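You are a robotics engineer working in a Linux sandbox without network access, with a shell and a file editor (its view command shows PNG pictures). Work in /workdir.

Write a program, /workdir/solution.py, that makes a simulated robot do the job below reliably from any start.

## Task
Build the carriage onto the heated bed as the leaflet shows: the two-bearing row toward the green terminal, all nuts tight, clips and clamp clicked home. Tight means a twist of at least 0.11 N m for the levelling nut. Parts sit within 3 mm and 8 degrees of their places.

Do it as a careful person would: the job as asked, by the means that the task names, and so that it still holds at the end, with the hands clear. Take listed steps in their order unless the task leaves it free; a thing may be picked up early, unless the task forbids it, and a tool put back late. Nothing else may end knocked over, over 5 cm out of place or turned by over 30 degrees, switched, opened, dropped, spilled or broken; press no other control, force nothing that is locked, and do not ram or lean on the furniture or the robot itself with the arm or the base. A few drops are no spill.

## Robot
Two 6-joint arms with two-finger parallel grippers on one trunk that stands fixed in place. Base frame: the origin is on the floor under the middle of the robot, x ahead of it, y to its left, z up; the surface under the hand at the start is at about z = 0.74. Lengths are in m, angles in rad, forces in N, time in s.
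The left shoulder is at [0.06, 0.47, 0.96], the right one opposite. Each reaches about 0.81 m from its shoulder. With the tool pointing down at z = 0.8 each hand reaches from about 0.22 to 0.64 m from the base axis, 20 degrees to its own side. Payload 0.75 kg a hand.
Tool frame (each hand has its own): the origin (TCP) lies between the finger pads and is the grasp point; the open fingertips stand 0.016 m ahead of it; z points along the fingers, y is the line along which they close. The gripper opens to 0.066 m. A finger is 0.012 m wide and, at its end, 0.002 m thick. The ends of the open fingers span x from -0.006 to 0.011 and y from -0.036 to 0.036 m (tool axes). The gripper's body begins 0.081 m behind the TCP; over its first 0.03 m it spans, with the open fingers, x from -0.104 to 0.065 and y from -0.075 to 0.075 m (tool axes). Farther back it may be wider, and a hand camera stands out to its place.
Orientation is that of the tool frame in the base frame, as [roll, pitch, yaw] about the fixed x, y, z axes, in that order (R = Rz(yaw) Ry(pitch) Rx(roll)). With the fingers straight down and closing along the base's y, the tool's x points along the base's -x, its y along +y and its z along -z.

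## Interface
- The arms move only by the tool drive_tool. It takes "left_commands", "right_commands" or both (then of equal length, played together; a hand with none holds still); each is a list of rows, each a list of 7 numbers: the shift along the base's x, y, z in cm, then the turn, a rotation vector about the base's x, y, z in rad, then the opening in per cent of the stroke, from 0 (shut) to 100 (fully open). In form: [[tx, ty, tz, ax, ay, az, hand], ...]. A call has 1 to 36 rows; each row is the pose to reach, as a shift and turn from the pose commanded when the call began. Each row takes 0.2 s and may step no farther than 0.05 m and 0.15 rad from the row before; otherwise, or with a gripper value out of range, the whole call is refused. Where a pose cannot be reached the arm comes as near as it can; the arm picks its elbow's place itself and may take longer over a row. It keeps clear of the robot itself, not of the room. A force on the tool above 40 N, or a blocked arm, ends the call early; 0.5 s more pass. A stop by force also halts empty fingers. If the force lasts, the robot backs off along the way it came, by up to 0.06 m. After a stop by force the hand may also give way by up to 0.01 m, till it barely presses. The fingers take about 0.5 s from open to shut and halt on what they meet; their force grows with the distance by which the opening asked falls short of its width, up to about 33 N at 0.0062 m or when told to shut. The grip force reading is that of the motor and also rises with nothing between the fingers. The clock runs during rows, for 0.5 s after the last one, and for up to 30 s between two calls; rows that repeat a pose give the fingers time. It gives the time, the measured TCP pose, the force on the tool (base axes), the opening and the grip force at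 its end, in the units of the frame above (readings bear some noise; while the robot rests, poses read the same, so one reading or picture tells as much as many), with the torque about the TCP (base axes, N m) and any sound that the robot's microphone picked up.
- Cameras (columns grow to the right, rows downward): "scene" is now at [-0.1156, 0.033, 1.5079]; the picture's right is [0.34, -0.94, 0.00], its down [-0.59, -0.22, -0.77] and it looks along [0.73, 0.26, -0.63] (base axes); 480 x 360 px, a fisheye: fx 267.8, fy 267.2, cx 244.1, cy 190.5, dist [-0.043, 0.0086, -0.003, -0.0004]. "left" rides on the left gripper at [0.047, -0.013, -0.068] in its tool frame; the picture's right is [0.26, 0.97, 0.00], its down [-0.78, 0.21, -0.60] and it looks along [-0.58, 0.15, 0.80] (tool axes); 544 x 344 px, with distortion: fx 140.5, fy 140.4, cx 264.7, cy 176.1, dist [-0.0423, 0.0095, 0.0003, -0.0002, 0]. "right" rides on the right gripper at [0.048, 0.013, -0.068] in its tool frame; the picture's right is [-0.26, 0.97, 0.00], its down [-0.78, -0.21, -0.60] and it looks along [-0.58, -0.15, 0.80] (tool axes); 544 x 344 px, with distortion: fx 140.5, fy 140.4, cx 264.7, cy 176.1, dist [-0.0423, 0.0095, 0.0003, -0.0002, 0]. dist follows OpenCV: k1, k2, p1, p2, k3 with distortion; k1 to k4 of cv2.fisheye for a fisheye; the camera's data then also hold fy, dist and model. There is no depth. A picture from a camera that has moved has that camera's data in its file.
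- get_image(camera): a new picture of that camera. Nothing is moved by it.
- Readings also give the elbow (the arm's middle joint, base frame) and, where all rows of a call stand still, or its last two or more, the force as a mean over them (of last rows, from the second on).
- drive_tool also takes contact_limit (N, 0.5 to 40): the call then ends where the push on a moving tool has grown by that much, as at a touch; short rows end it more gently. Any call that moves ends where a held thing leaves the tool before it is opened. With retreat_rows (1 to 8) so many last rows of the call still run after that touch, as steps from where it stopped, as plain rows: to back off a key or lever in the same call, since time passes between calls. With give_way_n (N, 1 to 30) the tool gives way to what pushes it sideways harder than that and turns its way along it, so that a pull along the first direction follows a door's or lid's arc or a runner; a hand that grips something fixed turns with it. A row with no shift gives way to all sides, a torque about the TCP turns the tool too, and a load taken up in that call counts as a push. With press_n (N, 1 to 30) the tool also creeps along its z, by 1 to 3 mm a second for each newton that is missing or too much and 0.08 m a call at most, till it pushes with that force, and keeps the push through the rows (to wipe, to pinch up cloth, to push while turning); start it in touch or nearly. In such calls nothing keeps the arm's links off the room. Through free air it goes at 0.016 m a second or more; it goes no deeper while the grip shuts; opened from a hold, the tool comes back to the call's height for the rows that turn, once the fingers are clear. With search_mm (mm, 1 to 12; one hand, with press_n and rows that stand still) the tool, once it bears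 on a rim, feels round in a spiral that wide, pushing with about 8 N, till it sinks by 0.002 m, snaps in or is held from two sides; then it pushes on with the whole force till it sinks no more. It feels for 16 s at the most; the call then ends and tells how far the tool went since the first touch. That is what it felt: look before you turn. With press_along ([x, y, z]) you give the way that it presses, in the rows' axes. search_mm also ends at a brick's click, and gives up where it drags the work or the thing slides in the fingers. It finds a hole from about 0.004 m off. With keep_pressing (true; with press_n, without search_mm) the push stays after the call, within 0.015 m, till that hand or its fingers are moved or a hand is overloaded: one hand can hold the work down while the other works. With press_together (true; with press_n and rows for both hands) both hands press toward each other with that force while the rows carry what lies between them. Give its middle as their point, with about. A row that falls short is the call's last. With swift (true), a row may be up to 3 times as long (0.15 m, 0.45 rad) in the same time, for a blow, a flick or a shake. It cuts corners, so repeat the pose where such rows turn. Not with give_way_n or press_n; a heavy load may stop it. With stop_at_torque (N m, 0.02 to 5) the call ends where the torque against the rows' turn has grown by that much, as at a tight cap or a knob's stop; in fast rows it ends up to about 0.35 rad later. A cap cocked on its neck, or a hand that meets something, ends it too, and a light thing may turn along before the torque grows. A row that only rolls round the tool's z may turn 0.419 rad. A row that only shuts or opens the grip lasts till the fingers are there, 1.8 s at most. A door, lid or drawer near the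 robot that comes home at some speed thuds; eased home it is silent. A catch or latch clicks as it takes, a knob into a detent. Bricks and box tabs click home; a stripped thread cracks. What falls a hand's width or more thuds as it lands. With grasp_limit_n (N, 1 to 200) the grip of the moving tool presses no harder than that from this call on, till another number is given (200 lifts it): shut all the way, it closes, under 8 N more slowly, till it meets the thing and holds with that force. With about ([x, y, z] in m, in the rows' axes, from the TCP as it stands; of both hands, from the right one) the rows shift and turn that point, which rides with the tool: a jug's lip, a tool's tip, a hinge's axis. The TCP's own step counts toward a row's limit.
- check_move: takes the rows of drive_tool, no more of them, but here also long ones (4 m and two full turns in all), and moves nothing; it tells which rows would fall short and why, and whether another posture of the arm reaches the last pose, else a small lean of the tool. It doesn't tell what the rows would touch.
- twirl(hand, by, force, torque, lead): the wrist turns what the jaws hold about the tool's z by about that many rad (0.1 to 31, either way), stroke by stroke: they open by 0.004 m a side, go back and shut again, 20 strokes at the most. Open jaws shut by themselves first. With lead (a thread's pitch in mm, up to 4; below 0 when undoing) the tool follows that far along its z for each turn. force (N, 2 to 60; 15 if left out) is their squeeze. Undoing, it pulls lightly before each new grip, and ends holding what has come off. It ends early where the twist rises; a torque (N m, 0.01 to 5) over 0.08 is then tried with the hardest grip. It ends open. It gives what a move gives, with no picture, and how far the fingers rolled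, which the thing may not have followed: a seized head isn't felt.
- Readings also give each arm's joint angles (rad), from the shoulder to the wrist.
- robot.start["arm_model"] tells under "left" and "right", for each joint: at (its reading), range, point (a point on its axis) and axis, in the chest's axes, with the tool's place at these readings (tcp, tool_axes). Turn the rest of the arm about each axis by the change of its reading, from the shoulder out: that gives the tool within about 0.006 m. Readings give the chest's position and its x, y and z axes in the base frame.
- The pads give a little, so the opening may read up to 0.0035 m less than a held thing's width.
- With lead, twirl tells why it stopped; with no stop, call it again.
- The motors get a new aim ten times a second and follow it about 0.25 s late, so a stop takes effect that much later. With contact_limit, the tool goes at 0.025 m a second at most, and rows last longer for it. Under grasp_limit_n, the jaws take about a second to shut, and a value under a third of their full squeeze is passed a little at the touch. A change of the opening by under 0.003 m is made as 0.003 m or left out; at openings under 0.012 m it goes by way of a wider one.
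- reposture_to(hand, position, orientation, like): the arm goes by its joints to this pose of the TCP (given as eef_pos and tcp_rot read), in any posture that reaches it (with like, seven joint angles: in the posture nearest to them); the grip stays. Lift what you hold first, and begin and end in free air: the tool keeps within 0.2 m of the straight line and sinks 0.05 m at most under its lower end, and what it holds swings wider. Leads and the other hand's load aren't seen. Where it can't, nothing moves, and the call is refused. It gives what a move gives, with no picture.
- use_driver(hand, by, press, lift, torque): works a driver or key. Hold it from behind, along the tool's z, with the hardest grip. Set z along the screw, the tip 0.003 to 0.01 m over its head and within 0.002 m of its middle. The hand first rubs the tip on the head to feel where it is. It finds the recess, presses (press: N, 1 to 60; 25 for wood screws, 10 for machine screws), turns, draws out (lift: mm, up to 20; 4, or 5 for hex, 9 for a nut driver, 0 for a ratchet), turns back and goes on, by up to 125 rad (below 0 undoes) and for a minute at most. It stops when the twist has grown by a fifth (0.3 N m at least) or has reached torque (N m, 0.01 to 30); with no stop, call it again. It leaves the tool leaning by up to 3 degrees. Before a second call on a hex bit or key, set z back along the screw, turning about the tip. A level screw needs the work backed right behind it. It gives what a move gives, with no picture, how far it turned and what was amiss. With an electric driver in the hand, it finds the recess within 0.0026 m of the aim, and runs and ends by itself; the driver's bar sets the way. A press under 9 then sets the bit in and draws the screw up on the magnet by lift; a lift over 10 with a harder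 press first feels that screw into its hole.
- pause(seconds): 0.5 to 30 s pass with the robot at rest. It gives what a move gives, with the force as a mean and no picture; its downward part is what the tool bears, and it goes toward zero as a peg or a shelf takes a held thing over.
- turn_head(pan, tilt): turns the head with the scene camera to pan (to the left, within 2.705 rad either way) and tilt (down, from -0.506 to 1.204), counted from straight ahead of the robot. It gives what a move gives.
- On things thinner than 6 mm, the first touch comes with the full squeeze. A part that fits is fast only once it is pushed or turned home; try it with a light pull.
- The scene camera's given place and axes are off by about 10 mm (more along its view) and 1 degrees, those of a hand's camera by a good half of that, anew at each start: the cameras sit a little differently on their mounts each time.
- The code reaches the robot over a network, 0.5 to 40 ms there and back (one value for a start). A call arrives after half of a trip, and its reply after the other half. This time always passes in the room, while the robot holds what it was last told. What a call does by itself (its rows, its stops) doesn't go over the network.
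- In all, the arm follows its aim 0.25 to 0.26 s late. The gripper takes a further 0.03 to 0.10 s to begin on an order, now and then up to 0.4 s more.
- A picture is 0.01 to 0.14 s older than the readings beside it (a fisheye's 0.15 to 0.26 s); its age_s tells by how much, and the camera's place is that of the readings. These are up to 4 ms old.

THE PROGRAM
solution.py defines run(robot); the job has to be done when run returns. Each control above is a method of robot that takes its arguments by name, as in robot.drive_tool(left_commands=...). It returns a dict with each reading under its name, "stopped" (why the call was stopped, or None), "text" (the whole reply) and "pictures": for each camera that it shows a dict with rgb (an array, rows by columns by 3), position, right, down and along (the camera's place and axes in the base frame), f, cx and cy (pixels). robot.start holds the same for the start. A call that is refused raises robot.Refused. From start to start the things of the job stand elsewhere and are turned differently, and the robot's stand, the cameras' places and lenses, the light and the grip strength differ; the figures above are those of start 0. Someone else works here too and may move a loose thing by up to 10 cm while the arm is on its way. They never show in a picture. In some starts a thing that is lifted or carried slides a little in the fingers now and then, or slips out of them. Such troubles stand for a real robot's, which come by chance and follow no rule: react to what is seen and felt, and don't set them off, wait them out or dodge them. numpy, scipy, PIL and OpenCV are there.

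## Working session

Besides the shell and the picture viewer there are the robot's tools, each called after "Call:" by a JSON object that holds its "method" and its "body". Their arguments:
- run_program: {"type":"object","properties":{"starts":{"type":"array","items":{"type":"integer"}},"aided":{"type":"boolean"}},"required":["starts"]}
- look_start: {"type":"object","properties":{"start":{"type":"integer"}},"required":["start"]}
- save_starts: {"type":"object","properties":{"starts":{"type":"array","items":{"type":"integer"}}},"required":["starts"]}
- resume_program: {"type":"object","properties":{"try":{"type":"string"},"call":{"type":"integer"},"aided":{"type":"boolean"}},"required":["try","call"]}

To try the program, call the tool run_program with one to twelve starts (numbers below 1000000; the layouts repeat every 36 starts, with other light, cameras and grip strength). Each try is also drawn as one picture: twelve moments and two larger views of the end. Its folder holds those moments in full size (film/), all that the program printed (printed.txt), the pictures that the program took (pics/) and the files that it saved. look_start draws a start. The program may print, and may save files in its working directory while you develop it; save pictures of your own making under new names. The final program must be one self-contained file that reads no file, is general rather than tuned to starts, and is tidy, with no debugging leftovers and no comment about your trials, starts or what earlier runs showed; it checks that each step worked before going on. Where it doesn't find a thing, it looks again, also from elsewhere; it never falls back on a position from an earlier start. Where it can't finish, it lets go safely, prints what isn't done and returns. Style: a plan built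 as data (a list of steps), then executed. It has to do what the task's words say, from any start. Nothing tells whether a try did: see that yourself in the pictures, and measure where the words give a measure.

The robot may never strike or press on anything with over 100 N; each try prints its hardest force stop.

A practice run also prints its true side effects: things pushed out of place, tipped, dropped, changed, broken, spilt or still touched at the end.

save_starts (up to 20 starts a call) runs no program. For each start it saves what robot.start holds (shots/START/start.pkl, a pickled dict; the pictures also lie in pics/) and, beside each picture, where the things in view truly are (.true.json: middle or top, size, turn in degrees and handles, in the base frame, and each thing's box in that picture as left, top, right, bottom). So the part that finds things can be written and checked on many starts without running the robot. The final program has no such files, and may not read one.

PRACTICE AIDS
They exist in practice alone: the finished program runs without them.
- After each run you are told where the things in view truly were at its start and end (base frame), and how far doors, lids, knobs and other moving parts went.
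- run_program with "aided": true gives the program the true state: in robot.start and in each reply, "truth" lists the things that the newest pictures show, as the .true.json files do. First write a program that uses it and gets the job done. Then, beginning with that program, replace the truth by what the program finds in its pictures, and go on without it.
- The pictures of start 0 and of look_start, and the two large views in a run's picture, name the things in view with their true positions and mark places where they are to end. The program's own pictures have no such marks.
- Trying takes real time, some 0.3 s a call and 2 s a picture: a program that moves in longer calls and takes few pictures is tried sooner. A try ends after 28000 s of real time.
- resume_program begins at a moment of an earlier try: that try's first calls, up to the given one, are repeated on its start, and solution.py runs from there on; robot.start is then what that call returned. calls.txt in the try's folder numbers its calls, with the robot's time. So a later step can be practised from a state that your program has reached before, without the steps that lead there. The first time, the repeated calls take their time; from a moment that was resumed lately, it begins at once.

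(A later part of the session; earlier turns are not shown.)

```bash
cd /workdir && ls && wc -l src/*.py && tail -n 60 runs/048_start28/say.txt
```

```text
build.py
dev
lay.py
old
pics
runs
shots
solution.py
src
src_bak1
src_bak2
src_bak3
start0
tl.py
   139 src/a_geometry.py
   297 src/b_pictures.py
   338 src/c_parts.py
   257 src/d_arm.py
   384 src/e_bench.py
   604 src/f_job.py
  2019 total
board rack [0.7] 0.7 [ 461.8 -206.6  744.5] 
board plate [0.88] 0.88 [462.6 260.8 757.2] T[-3 -1  5]
board bed [0.81] 0.81 [503.   34.6 743. ] T[-2 -1 17]
stock rack 0.9
stock rack 0.89
stock rack 0.82
stock nut 4 [(0.99, 359.2, -85.4, 'T[-2 -1 -1]'), (0.99, 551.1, -128.9, 'T[-2 -1 -1]'), (0.99, 328.2, -222.0, 'T[-2 -1 -1]'), (0.99, 285.6, -117.7, 'T[-3 -1 -1]')]
stock spacer 4 [(0.96, 374.9, -3.2, 'T[-2 -1  0]'), (0.96, 307.6, 258.1, 'T[-3 -1  0]'), (0.95, 265.2, 246.1, 'T[-2 -1  0]'), (0.95, 282.0, -63.2, 'T[-2 -1  0]'), (0.84, 638.6, 283.6, 'T[-334  -27    0]'), (0.66, 562.3, -124.9, 'T[-189  121    0]'), (0.62, 560.0, -135.8, 'T[-187  132    0]'), (0.62, 273.2, -114.7, 'T[ 7 51  0]')]
stock close spacer 0.95 [265.4 246.3 749. ] T[-2 -1  0]
stock clip 3 [(0.99, 333.8, 95.1, 'T[-2 -1  0]t90'), (0.97, 272.4, 122.1, 'T[-2 -1  0]t90'), (0.87, 624.1, -200.5, 'T[17 -6  0]t90'), (0.65, 668.6, -206.5, 'T[-28   0   0]t90'), (0.64, 325.6, 76.2, 'T[ 6 18  0]t90')]
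stock close clip 0.55 [ 621.9 -198.7  754.5] T[19 -8 -8]t90
stock clamp 1 [(0.99, 317.2, -14.0, ''), (0.99, 317.2, -13.9, '')]
stock clip 1 [(0.99, 333.9, 95.0, 'T[-2 -1  0]t90'), (0.92, 642.5, -206.9, 'T[-1  0  0]t90'), (0.68, 292.2, 117.5, 'T[-22   3   0]t90')]
stock close clip 0.93 [ 642.9 -206.8  747. ] T[-2  0  0]t90
== 1 flip call 104 t 183 real 204
[104] take nut right [ 285.6 -117.7  748.5] 1.81 leans 0.85 -0.72
  [107] hover 0.99 [ 1.1 -0.5  0. ] T[-4 -1 -1]
  [108] down r miss [ 0.7 -0.8 -0.2] 0.3 F [-7.4 -7.2  3.8] w 0.054
  [113] set down r miss [-1.5 -0.2 -1.3] 0.4 F [-2.8 -5.4  3.4] w 0.0389
[115] take nut right [ 401.5 -139.8  758.9] 1.22 leans -0.72 0.85
   joint route right [ 1.0985  0.6233  1.6155 -0.8768  1.1255 -1.0728] [0.5234 0.8427 1.1791 0.556  1.5585 0.8768]
  [119] hover 0.96 [-0.6 -0.5  0. ] T[-1 -1  1]t90
  [120] down r miss [-0.2  1.  -1.8] 0.3 F [-7.7 -5.2  3.8] w 0.0536
  [121] down r miss [-0.   0.4  0.4] 0.3 F [-9.8 -6.1  3.6] w 0.0536
  [126] set down r miss [-0.8  2.   0.4] 0.5 F [-3.5 -5.   3.4] w 0.0385
FLIPPED 2 T[-2  0 -1]t180
[128] take nut right [ 328.2 -222.   748.5] 1.23 leans 0.95 -0.62
  [131] hover 0.99 [-1.   1.1  0. ] T[-1 -2 -1]
  [132] down r miss [-0.4 -0.2 -1.1] 0.3 F [-2.7 -6.3  3.9] w 0.0544
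  [137] set down r miss [-0.6 -0.5 -1.9] 0.3 F [-7.6 -6.9  6.1] w 0.0374
[139] take nut right [ 370.6 -149.5  758.9] 0.67 leans -0.72 0.85
  [142] hover 0.97 [0.6 1.9 0. ] T[-2  0  0]t90
  [143] down r miss [-0.2  0.2 -0.2] 0.2 F [-2.5 -6.6  3.7] w 0.0536
  [148] set down r miss [ 0.2 -0.2 -1.9] 0.3 F [-6.4 -6.4  7.2] w 0.0374
FLIPPED 2 T[-3  0  0]t180
== 2 look over the table call 150 t 280 real 306
board rack [0.69] 0.69 [ 461.9 -206.6  744.5] 
board plate [0.91] 0.91 [462.6 260.9 757.2] T[-3 -1  5]
board bed [0.9] 0.9 [503.   34.6 743. ] T[-2 -1 17]
stock rack 0.91
stock rack 0.91
stock rack 0.82
stock nut 4 [(0.99, 359.3, -85.4, 'T[-2 -1 -1]'), (0.99, 551.1, -129.1, 'T[-2 -1 -1]'), (0.97, 451.1, -121.3, 'T[-2 -1 -1]t180'), (0.96, 269.4, -129.2, 'T[-2 -1 -1]t180')]
stock close nut 0.97 [ 269.5 -129.2  748.5] T[-2 -1 -1]t180
stock spacer 4 [(0.96, 307.6, 258.3, 'T[-3 -1  0]'), (0.96, 265.1, 246.2, 'T[-2 -1  0]'), (0.95, 374.6, -3.5, 'T[-2 -1  0]'), (0.95, 281.9, -63.4, 'T[-2 -1  0]'), (0.87, 642.1, 286.9, 'T[-337  -30    1]'), (0.66, 278.7, -133.3, 'T[ 1 69  1]'), (0.62, 554.7, -137.0, 'T[-182  133    1]'), (0.61, 562.1, -129.4, 'T[-189  125    1]')]
stock close spacer 0.96 [265.4 246.3 749. ] T[-2 -1  0]
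stock clip 3 [(0.99, 333.7, 95.3, 'T[-2 -1  0]t90'), (0.96, 272.3, 122.2, 'T[-2 -1  0]t90'), (0.86, 640.3, -206.7, 'T[-308  301    0]t90'), (0.61, 667.5, -207.8, 'T[-336  302    0]t90'), (0.61, 245.9, 125.4, 'T[24 -4  0]t90')]
stock close clip 0.94 [ 642.7 -206.7  747. ] T[-2  0  0]t90
stock clamp 1 [(0.99, 317.0, -14.0, ''), (0.99, 317.1, -14.0, ''), (0.98, 317.0, -14.0, '')]
== 3 unflip call 240 t 436 real 476
[240] take nut right [ 451.1 -121.3  748.5] 1.84 leans 0.85 -0.72
   joint route right [ 0.3962  0.7292  1.2481 -0.0331  0.8741 -0.6743] [ 0.8806  0.4811  1.9759 -1.8924  0.3787  2.1826]
  [244] hover 0.97 [-1.  -0.6  0. ] T[-1  0 -1]t180
  [245] down r miss [ 0.3 -1.9 -0.1] 0.2 F [-4.2 -4.6  4.8] w 0.0536
   joint route right [ 0.8855  0.4837  1.9745 -1.9117  0.3814  2.1984] [ 1.0941  0.6187  1.6218 -0.8744  1.1196 -1.0812]
  [251] set down r miss [-0.9  1.2 -2.1] 0.5 F [-3.8 -8.6  7.3] w 0.0382
[253] take nut right [ 400.9 -141.2  758.9] 0.57 leans 0.85 -0.72
  [256] hover 0.76 [-1.7  3.2  0. ] T[ 0 -3  1]t90
TROUBLE [256] unflip: a nut is no longer where it was
END call 256 t 488 real 525
```

```bash
cd /workdir && cat src/a_geometry.py src/b_pictures.py
```

```text
from collections import Counter, namedtuple
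from copy import copy
from itertools import product

import cv2
import numpy as np
from scipy.ndimage import gaussian_filter1d
from scipy.optimize import linear_sum_assignment
from scipy.spatial import cKDTree
from scipy.spatial.transform import Rotation

# ---------------------------------------------------------------- geometry

TABLE = 0.74
UP = np.array([0.0, 0.0, 1.0])
DOWN = np.diag([-1.0, 1.0, -1.0])          # tool axes with the fingers straight down


def rot_z(a):
    c, s = np.cos(a), np.sin(a)
    return np.array([[c, -s, 0], [s, c, 0], [0, 0, 1.0]])


def rot_y(a):
    c, s = np.cos(a), np.sin(a)
    return np.array([[c, 0, s], [0, 1.0, 0], [-s, 0, c]])


def rot_of(vector):
    return cv2.Rodrigues(np.asarray(vector, float))[0]


def vector_of(R):
    return Rotation.from_matrix(R).as_rotvec()


def wrap(a, period=2 * np.pi):
    return (a + period / 2) % period - period / 2


def norm(v):
    return np.linalg.norm(v, axis=-1)


def heading(a):
    return np.array([np.cos(a), np.sin(a), 0.0])


class Pose:
    """A place p and axes R (as columns); `a @ b` chains poses or maps points."""

    def __init__(self, p=(0, 0, 0), R=None):
        self.p = np.array(p, float)
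        self.R = np.eye(3) if R is None else np.array(R, float)

    def __matmul__(self, other):
        if isinstance(other, Pose):
            return Pose(self.p + self.R @ other.p, self.R @ other.R)
        return np.asarray(other, float) @ self.R.T + self.p

    def inv(self):
        return Pose(-self.R.T @ self.p, self.R.T)

    def shifted(self, d):
        return Pose(self.p + d, self.R)

    def raised(self, h):
        return Pose(self.p + h * UP, self.R)

    def turned(self, vector, about=None):
        Q = rot_of(vector)
        about = self.p if about is None else np.asarray(about, float)
        return Pose(about + Q @ (self.p - about), Q @ self.R)

    def toward(self, other, share):
        turn = rot_of(share * vector_of(other.R @ self.R.T))
        return Pose(self.p + share * (other.p - self.p), turn @ self.R)

    @property
    def yaw(self):
        return np.arctan2(self.R[1, 0], self.R[0, 0])


def flat(x, y, yaw=0.0, z=TABLE):
    return Pose((x, y, z), rot_z(yaw))


def leeway(level, height, tilt, turn):
    """Rows of shift and turn by which a pose may be off, each as large as is likely."""
    sizes = np.array([level, level, height, tilt, tilt, turn], float)
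    return np.diag(sizes)[sizes > 0]


def nudged(pose, motion):
    return pose.turned(motion[3:]).shifted(motion[:3])


def tool_pose(p, yaw, lean=0.0, toward=None):
    """Fingers down at p, the camera looking along yaw, the tips leaning toward a heading."""
    toward = yaw if toward is None else toward
    return Pose(p, rot_of(lean * heading(toward - np.pi / 2)) @ rot_z(yaw) @ DOWN)


# ---------------------------------------------------------------- arm kinematics

SHOULDER = {"left": np.array([0.06, 0.47, 0.96]), "right": np.array([0.06, -0.47, 0.96])}
UPPER_ARM, FOREARM, HAND = np.array([0.0595, 0.0, 0.3]), 0.3, 0.1998
JOINT_LOW = np.array([-3.05, -1.81, 0.40, -3.05, -1.83, -3.05])
JOINT_HIGH = np.array([3.05, 1.245, 3.10, 3.05, 2.19, 3.05])


def forward(side, q):
    upper = rot_z(q[0]) @ rot_y(q[1])
    fore = upper @ rot_y(q[2])
    R = fore @ rot_z(q[3]) @ rot_y(q[4]) @ rot_z(q[5])
    return Pose(SHOULDER[side] + upper @ UPPER_ARM + fore[:, 2] * FOREARM + R[:, 2] * HAND, R)


def inverse(side, pose):
    """Joint angles (elbow up, wrist bent down) for a tool pose, or None."""
    w = pose.p - pose.R[:, 2] * HAND - SHOULDER[side]
    upper, crank = norm(UPPER_ARM), np.arctan2(UPPER_ARM[0], UPPER_ARM[2])
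    c = (w @ w - upper ** 2 - FOREARM ** 2) / (2 * upper * FOREARM)
    if abs(c) > 1:
        return None
    bend = np.arccos(c)
    waist = np.arctan2(w[1], w[0])
    lift = (np.arctan2(norm(w[:2]), w[2]) - crank
            - np.arctan2(FOREARM * np.sin(bend), upper + FOREARM * c))
    M = (rot_z(waist) @ rot_y(lift + bend + crank)).T @ pose.R
    return np.array([waist, lift, bend + crank, np.arctan2(M[1, 2], M[0, 2]),
                     np.arccos(np.clip(M[2, 2], -1, 1)), np.arctan2(M[2, 1], -M[2, 0])])


def read_pose(reply, side):
    R = Rotation.from_euler("xyz", reply[side + "_tcp_rot"]).as_matrix()
    return Pose(reply[side + "_eef_pos"], R)


# ---------------------------------------------------------------- pictures

MAT_SIZE = np.array([0.38, 0.58])
GRID_STEP, GRID_MARGIN = 0.05, 0.0046
MAT_COLOUR = np.array([78.0, 114.0, 84.0])


def is_mat(rgb):
    r, g, b = np.moveaxis(rgb + 1, -1, 0)
    return (g > 1.18 * r) & (g > 1.14 * b)


def is_wood(rgb):
    r, g, b = np.moveaxis(rgb, -1, 0)
    return (r > 1.05 * g) & (r < 1.6 * g) & (g > 1.25 * b) & (r > 120)


def is_table(rgb):
    return is_mat(rgb) | is_wood(rgb)


def given_pose(picture):
    u, _, v = np.linalg.svd(np.array([picture[k] for k in ("right", "down", "along")], float).T)
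    return Pose(picture["position"], u @ v)


class Shot:
    """A picture with its lens and the camera's pose."""

    def __init__(self, picture, pose=None, joints=None):
        self.raw = np.asarray(picture["rgb"], np.uint8)
        self.rgb = self.raw.astype(np.float32)
        self.pose = pose or given_pose(picture)
        self.joints = joints
        self.fisheye = picture["model"] == "fisheye"
        self.f = np.array([picture["f"], picture["fy"]], float)
        self.c = np.array([picture["cx"], picture["cy"]], float) - 0.5
        self.dist = np.array(picture["dist"], float)
        self.size = np.array(self.raw.shape[1::-1])
        self.hidden = np.zeros(self.raw.shape[:2], bool)

    def project(self, points, pose=None):
        pose = pose or self.pose
        c = (points - pose.p) @ pose.R
        n = np.clip(c[..., :2] / np.maximum(c[..., 2:], 1e-4), -4, 4)
        k, r2 = self.dist, (n * n).sum(-1, keepdims=True) + 1e-12
        if self.fisheye:
            a = np.arctan(np.sqrt(r2))
            n = n * a * (1 + k[0] * a ** 2 + k[1] * a ** 4 + k[2] * a ** 6 + k[3] * a ** 8) / np.sqrt(r2)
        else:
            p = k[[3, 2]]
            n = n * (1 + k[0] * r2 + k[1] * r2 ** 2 + 2 * (n * p).sum(-1, keepdims=True)) + p * r2
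        return n * self.f + self.c

    def rays(self, uv):
        K = np.array([[self.f[0], 0, self.c[0]], [0, self.f[1], self.c[1]], [0, 0, 1]])
        uv = np.asarray(uv, float).reshape(-1, 1, 2)
        if self.fisheye:
            n = cv2.fisheye.undistortPoints(uv, K, self.dist)
        else:
            n = cv2.undistortPointsIter(uv, K, self.dist, None, None, (3, 40, 1e-7))
        return np.c_[n.reshape(-1, 2), np.ones(len(uv))] @ self.pose.R.T

    def on_plane(self, uv, z):
        d = self.rays(uv)
        return self.pose.p + d * (z - self.pose.p[2]) / np.minimum(d[:, 2:], -1e-3)

    def inside(self, uv, margin=2):
        return ((uv > margin) & (uv < self.size - 1 - margin)).all(-1)

    def hide(self, points):
        """Mark what a convex body covers."""
        points = points[((points - self.pose.p) @ self.pose.R)[:, 2] > 0.004]
        if len(points):
            mask, hull = self.hidden.astype(np.uint8), cv2.convexHull(np.round(self.project(points)).astype(np.int32))
            self.hidden = cv2.polylines(cv2.fillConvexPoly(mask, hull, 1), [hull], True, 1, 5) > 0

    def covered(self, bodies):
        """A copy in which these convex bodies are marked."""
        shot = copy(self)
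        for points in bodies:
            shot.hide(points)
        return shot

    def shows(self, points):
        uv = self.project(points)
        u, v = np.moveaxis(np.clip(np.round(uv), 0, self.size - 1).astype(int), -1, 0)
        return self.inside(uv) & ~self.hidden[v, u] & ((points - self.pose.p) @ self.pose.R[:, 2] > 0.01)

    @staticmethod
    def sample(image, uv):
        flat_uv = uv.reshape(-1, 2).astype(np.float32)
        count = len(flat_uv)
        padded = np.zeros((count // 512 + 1, 512, 2), np.float32)
        padded.reshape(-1, 2)[:count] = flat_uv
        out = cv2.remap(image, padded, None, cv2.INTER_LINEAR, borderMode=cv2.BORDER_REPLICATE)
        return out.reshape((-1,) + image.shape[2:])[:count].reshape(uv.shape[:-1] + image.shape[2:])

    def profiles(self, image, ends, reach, along=8):
        """Mean profiles of an image across short pieces of line, (n, 2, 3), from their left to their right."""
        share = (np.arange(along)[:, None] + 0.5) / along
        uv = self.project(ends[:, :1] + share * (ends[:, 1:] - ends[:, :1]))
        way = uv[:, -1] - uv[:, 0]
        normal = way[:, ::-1] * [-1, 1] / (norm(way)[:, None] + 1e-9)
        offsets = np.arange(-reach - 3, reach + 3.01, 0.5)
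        spots = uv[:, :, None] + normal[:, None, None] * offsets[:, None]
        return self.sample(image, spots).mean(1), offsets, normal

    def balance(self, mat):
        """Scale the colours so that the mat has its reference colour; False if it is hardly seen."""
        x, y = np.meshgrid(np.arange(0.02, 0.37, 0.006), np.arange(0.02, 0.57, 0.006))
        uv = self.project(mat @ np.c_[x.ravel(), y.ravel(), 0 * x.ravel()])
        uv = uv[self.inside(uv)]
        raw = self.raw.astype(np.float32)
        colours = self.sample(cv2.GaussianBlur(raw, (0, 0), 1.5), uv)
        r, g, b = colours.T
        green = colours[(g > 1.08 * r) & (g > 1.05 * b) & (g > 35) & (g < 2.4 * r) & (b > 0.55 * r)]
        if len(green) < 60:
            return False
        gain = (MAT_COLOUR / np.median(green, 0)).astype(np.float32)
        glare = np.clip((raw - 235) / 15, 0, 1) * (raw.min(2, keepdims=True) > 90)
        self.rgb = raw * (gain + (gain.max() - gain) * glare)
        return True

    def mat_mask(self):
        smooth = cv2.GaussianBlur(self.rgb, (0, 0), 1.2) / MAT_COLOUR.astype(np.float32) + 0.02
        r, g, b = smooth.transpose(2, 0, 1)
        return (np.abs(r / g - 1) < 0.16) & (np.abs(b / g - 1) < 0.14) & (g > 0.5) & (g < 1.6)


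def peaks(response, offsets):
    """Sub-pixel offset, height and index of each row's peak, and whether it is a true peak."""
    rows = np.arange(len(response))
    j = 6 + np.argmax(response[:, 6:-6], 1)
    a, b, c = response[rows, j - 1], response[rows, j], response[rows, j + 1]
    shift = 0.25 * (a - c) / np.minimum(a - 2 * b + c, -1e-9)
    return offsets[j] + np.clip(shift, -0.25, 0.25), b, j, (b >= a) & (b >= c)


def pieces(a, b, length):
    """The line from a to b cut into pieces of about that length, as (n, 2, 3)."""
    points = np.linspace(a, b, max(1, int(round(norm(np.subtract(b, a)) / length))) + 1)
    return np.stack([points[:-1], points[1:]], 1)


def outline(corners, length):
    return np.concatenate([pieces(a, b, length) for a, b in zip(corners, np.roll(corners, -1, 0))])


class Marks:
    """Where pieces of a model's lines were found in one picture."""

    def __init__(self, shot, points, world, offset, normal, weight=1.0):
        self.shot, self.points, self.normal = shot, points, normal
        self.weight = np.broadcast_to(weight, offset.shape)
        self.uv = shot.project(world) + offset[:, None] * normal

    def errors(self, pose, camera=None):
        miss = self.shot.project(pose @ self.points, camera) - self.uv
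        return (miss * self.normal).sum(1) * self.weight


def solve(errors, x, spread, scale, rounds=6):
    """Robust Gauss-Newton; x has a prior of that spread around zero."""
    x = np.array(x, float)
    for _ in range(rounds):
        r = errors(x)
        J = np.stack([(errors(x + 1e-5 * e) - r) / 1e-5 for e in np.eye(len(x))], 1)
        w = 1 / (1 + (r / scale) ** 2) / scale ** 2
        H = J.T @ (J * w[:, None]) + np.diag(1 / np.square(spread))
        step = np.linalg.solve(H, -J.T @ (r * w) - x / np.square(spread))
        x += step
        if np.abs(step).max() < 1e-5:
            break
    return x


# ---------------------------------------------------------------- the mat as a gauge for the arms

MAT_BORDER = outline(np.array([[0, 0, 0], [1, 0, 0], [1, 1, 0], [0, 1, 0]]) * [*MAT_SIZE, 0], 0.02)
MAT_GRID = np.concatenate(
    [pieces((x, 0.0171, 0), (x, 0.5671, 0), 0.025) for x in GRID_MARGIN + GRID_STEP * np.arange(1, 8)]
    + [pieces((0.0171, y, 0), (0.3671, y, 0), 0.025) for y in GRID_MARGIN + GRID_STEP * np.arange(1, 12)])


def in_view(shot, pose, ends, farthest, shortest=5):
    world = pose @ ends
    uv = shot.project(world)
    keep = (shot.inside(uv, 4).all(1) & (norm(world.mean(1) - shot.pose.p) < farthest)
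            & (norm(uv[:, 1] - uv[:, 0]) > shortest))
    return ends[keep], world[keep]


def border_marks(shot, mat, reach):
    """The mat's edge against the wooden table."""
    ends, world = in_view(shot, mat, MAT_BORDER, 0.45, 3)
    colours, offsets, normal = shot.profiles(shot.rgb, world, reach)
    response = gaussian_filter1d(colours[..., 0], 1.5, order=1)
    response *= np.roll(is_mat(colours) & (colours[..., 1] > 50), 6, 1) * np.roll(is_wood(colours), -5, 1)
    offset, height, _, found = peaks(response, offsets)
    k = found & (height > 4)
    return Marks(shot, ends[k].mean(1), world[k].mean(1), offset[k], normal[k], 0.4)


def grid_marks(shot, mat, reach):
    """The faint lines printed on the mat."""
    if not hasattr(shot, "ridges"):
        clear = cv2.erode(shot.mat_mask().astype(np.uint8), np.ones((5, 5))).astype(np.float32)
        level = np.log(shot.rgb.sum(2) + 10)
        around = cv2.GaussianBlur(level * clear, (0, 0), 3.5) / (cv2.GaussianBlur(clear, (0, 0), 3.5) + 1e-6)
        shot.ridges = np.dstack([(level - around) * clear, clear]).astype(np.float16)
    ends, world = in_view(shot, mat, MAT_GRID, 0.26, 8)
    both, offsets, normal = shot.profiles(shot.ridges.astype(np.float32), world, reach, 24)
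    offset, height, j, found = peaks(gaussian_filter1d(both[..., 0], 1.8), offsets)
    clear = np.take_along_axis(both[..., 1], j[:, None] + np.arange(-4, 5), 1).min(1) > 0.75
    k = found & clear & (height > 0.005)
    return Marks(shot, ends[k].mean(1), world[k].mean(1), offset[k], normal[k], np.minimum(height[k] / 0.02, 1))


def find_mat(shot):
    """The mat's pose from a scene picture, to a centimetre or two, or None."""
    step = 0.004
    x, y = np.meshgrid(np.arange(0.1, 0.9, step), np.arange(-0.6, 0.6, step), indexing="ij")
    r, g, b = np.moveaxis(shot.sample(shot.rgb, shot.project(np.dstack([x, y, 0 * x + TABLE]))), 2, 0)
    green = ((g > 1.12 * r) & (g > 1.08 * b) & (g > 35)).astype(np.float32)
    best = (0.2, None)
    size = np.round(MAT_SIZE / step).astype(int)
    for yaw in np.radians(np.arange(-12, 13, 2)):
        turn = cv2.getRotationMatrix2D((green.shape[1] / 2, green.shape[0] / 2), -np.degrees(yaw), 1)
        turned = cv2.warpAffine(green, turn, green.shape[::-1])
        fill = cv2.matchTemplate(turned, np.ones(size, np.float32), cv2.TM_CCORR) / size.prod()
        if fill.max() > best[0]:
            rows, cols = np.nonzero(fill > 0.997 * fill.max())
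            col, row = cv2.invertAffineTransform(turn) @ [cols.mean(), rows.mean(), 1]
            best = (fill.max(), flat(0.1 + (row - 0.5) * step, -0.6 + (col - 0.5) * step, yaw))
    return best[1]


class Calibration:
    """An arm's joint offsets, its sag, its stand's lean and its camera's seat on the hand."""

    SPREAD = np.r_[0.02, 0.01, 0.01, 0.05, 0.05, 0.05, [0.008] * 3, 0.005, 0.005, 0.012,
                   0.005, 0.005, [0.002] * 3, 0.003, 0.003]

    def __init__(self, side, picture, tool):
        self.side, self.nominal = side, tool.inv() @ given_pose(picture)
        self.set(np.zeros(len(self.SPREAD)))

    def set(self, x):
        self.x = x
        self.mount = Pose(self.nominal.p + self.nominal.R @ x[9:12], self.nominal.R @ rot_of(x[6:9]))
        self.stand = Pose().turned([x[12], x[13], 0], SHOULDER[self.side]).shifted(x[14:17])

    def offsets(self, q):
        load = np.sin([q[1] + 0.2, q[1] + q[2]])
        return self.x[:6] + [0, self.x[17] * load[0], self.x[18] * load[1], 0, 0, 0]

    def tool(self, joints):
        return self.stand @ forward(self.side, joints + self.offsets(joints))

    def camera(self, joints):
        return self.tool(joints) @ self.mount

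    def joints_for(self, pose):
        q = inverse(self.side, self.stand.inv() @ pose)
        return None if q is None else q - self.offsets(q)


def calibrate(rigs, shots, rough_mat, reaches=(45, 25, 12, 6, 5, 3, 2, 2)):
    """Fit the arms' calibrations and the mat's pose to the mat's lines; gives the mat and the share that fits."""
    spread = np.concatenate([rig.SPREAD for rig in rigs] + [[0.03, 0.03, 0.05]])

    def unpack(x):
        for rig, part in zip(rigs, np.split(x[:-3], len(rigs))):
            rig.set(part)
        return flat(*(rough_mat.p[:2] + x[-3:-1]), rough_mat.yaw + x[-1])

    def errors(x):
        mat = unpack(x)
        return np.concatenate([m.errors(mat, rig.camera(m.shot.joints)) for rig, m in marks])

    x = np.concatenate([rig.x for rig in rigs] + [np.zeros(3)])
    for reach in reaches:
        mat, marks = unpack(x), []
        for rig in rigs:
            for shot in shots[rig.side]:
                shot.pose = rig.camera(shot.joints)
                if reach > 10:
                    shot.balance(mat)
                marks.append((rig, border_marks(shot, mat, reach)))
                if reach < 6:
                    marks.append((rig, grid_marks(shot, mat, reach)))
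        x = solve(errors, x, spread, max(0.25, reach / 10), 4)
    good = np.abs(errors(x)) < 0.5
    return unpack(x), good.mean() if good.sum() > 200 else 0.0
```

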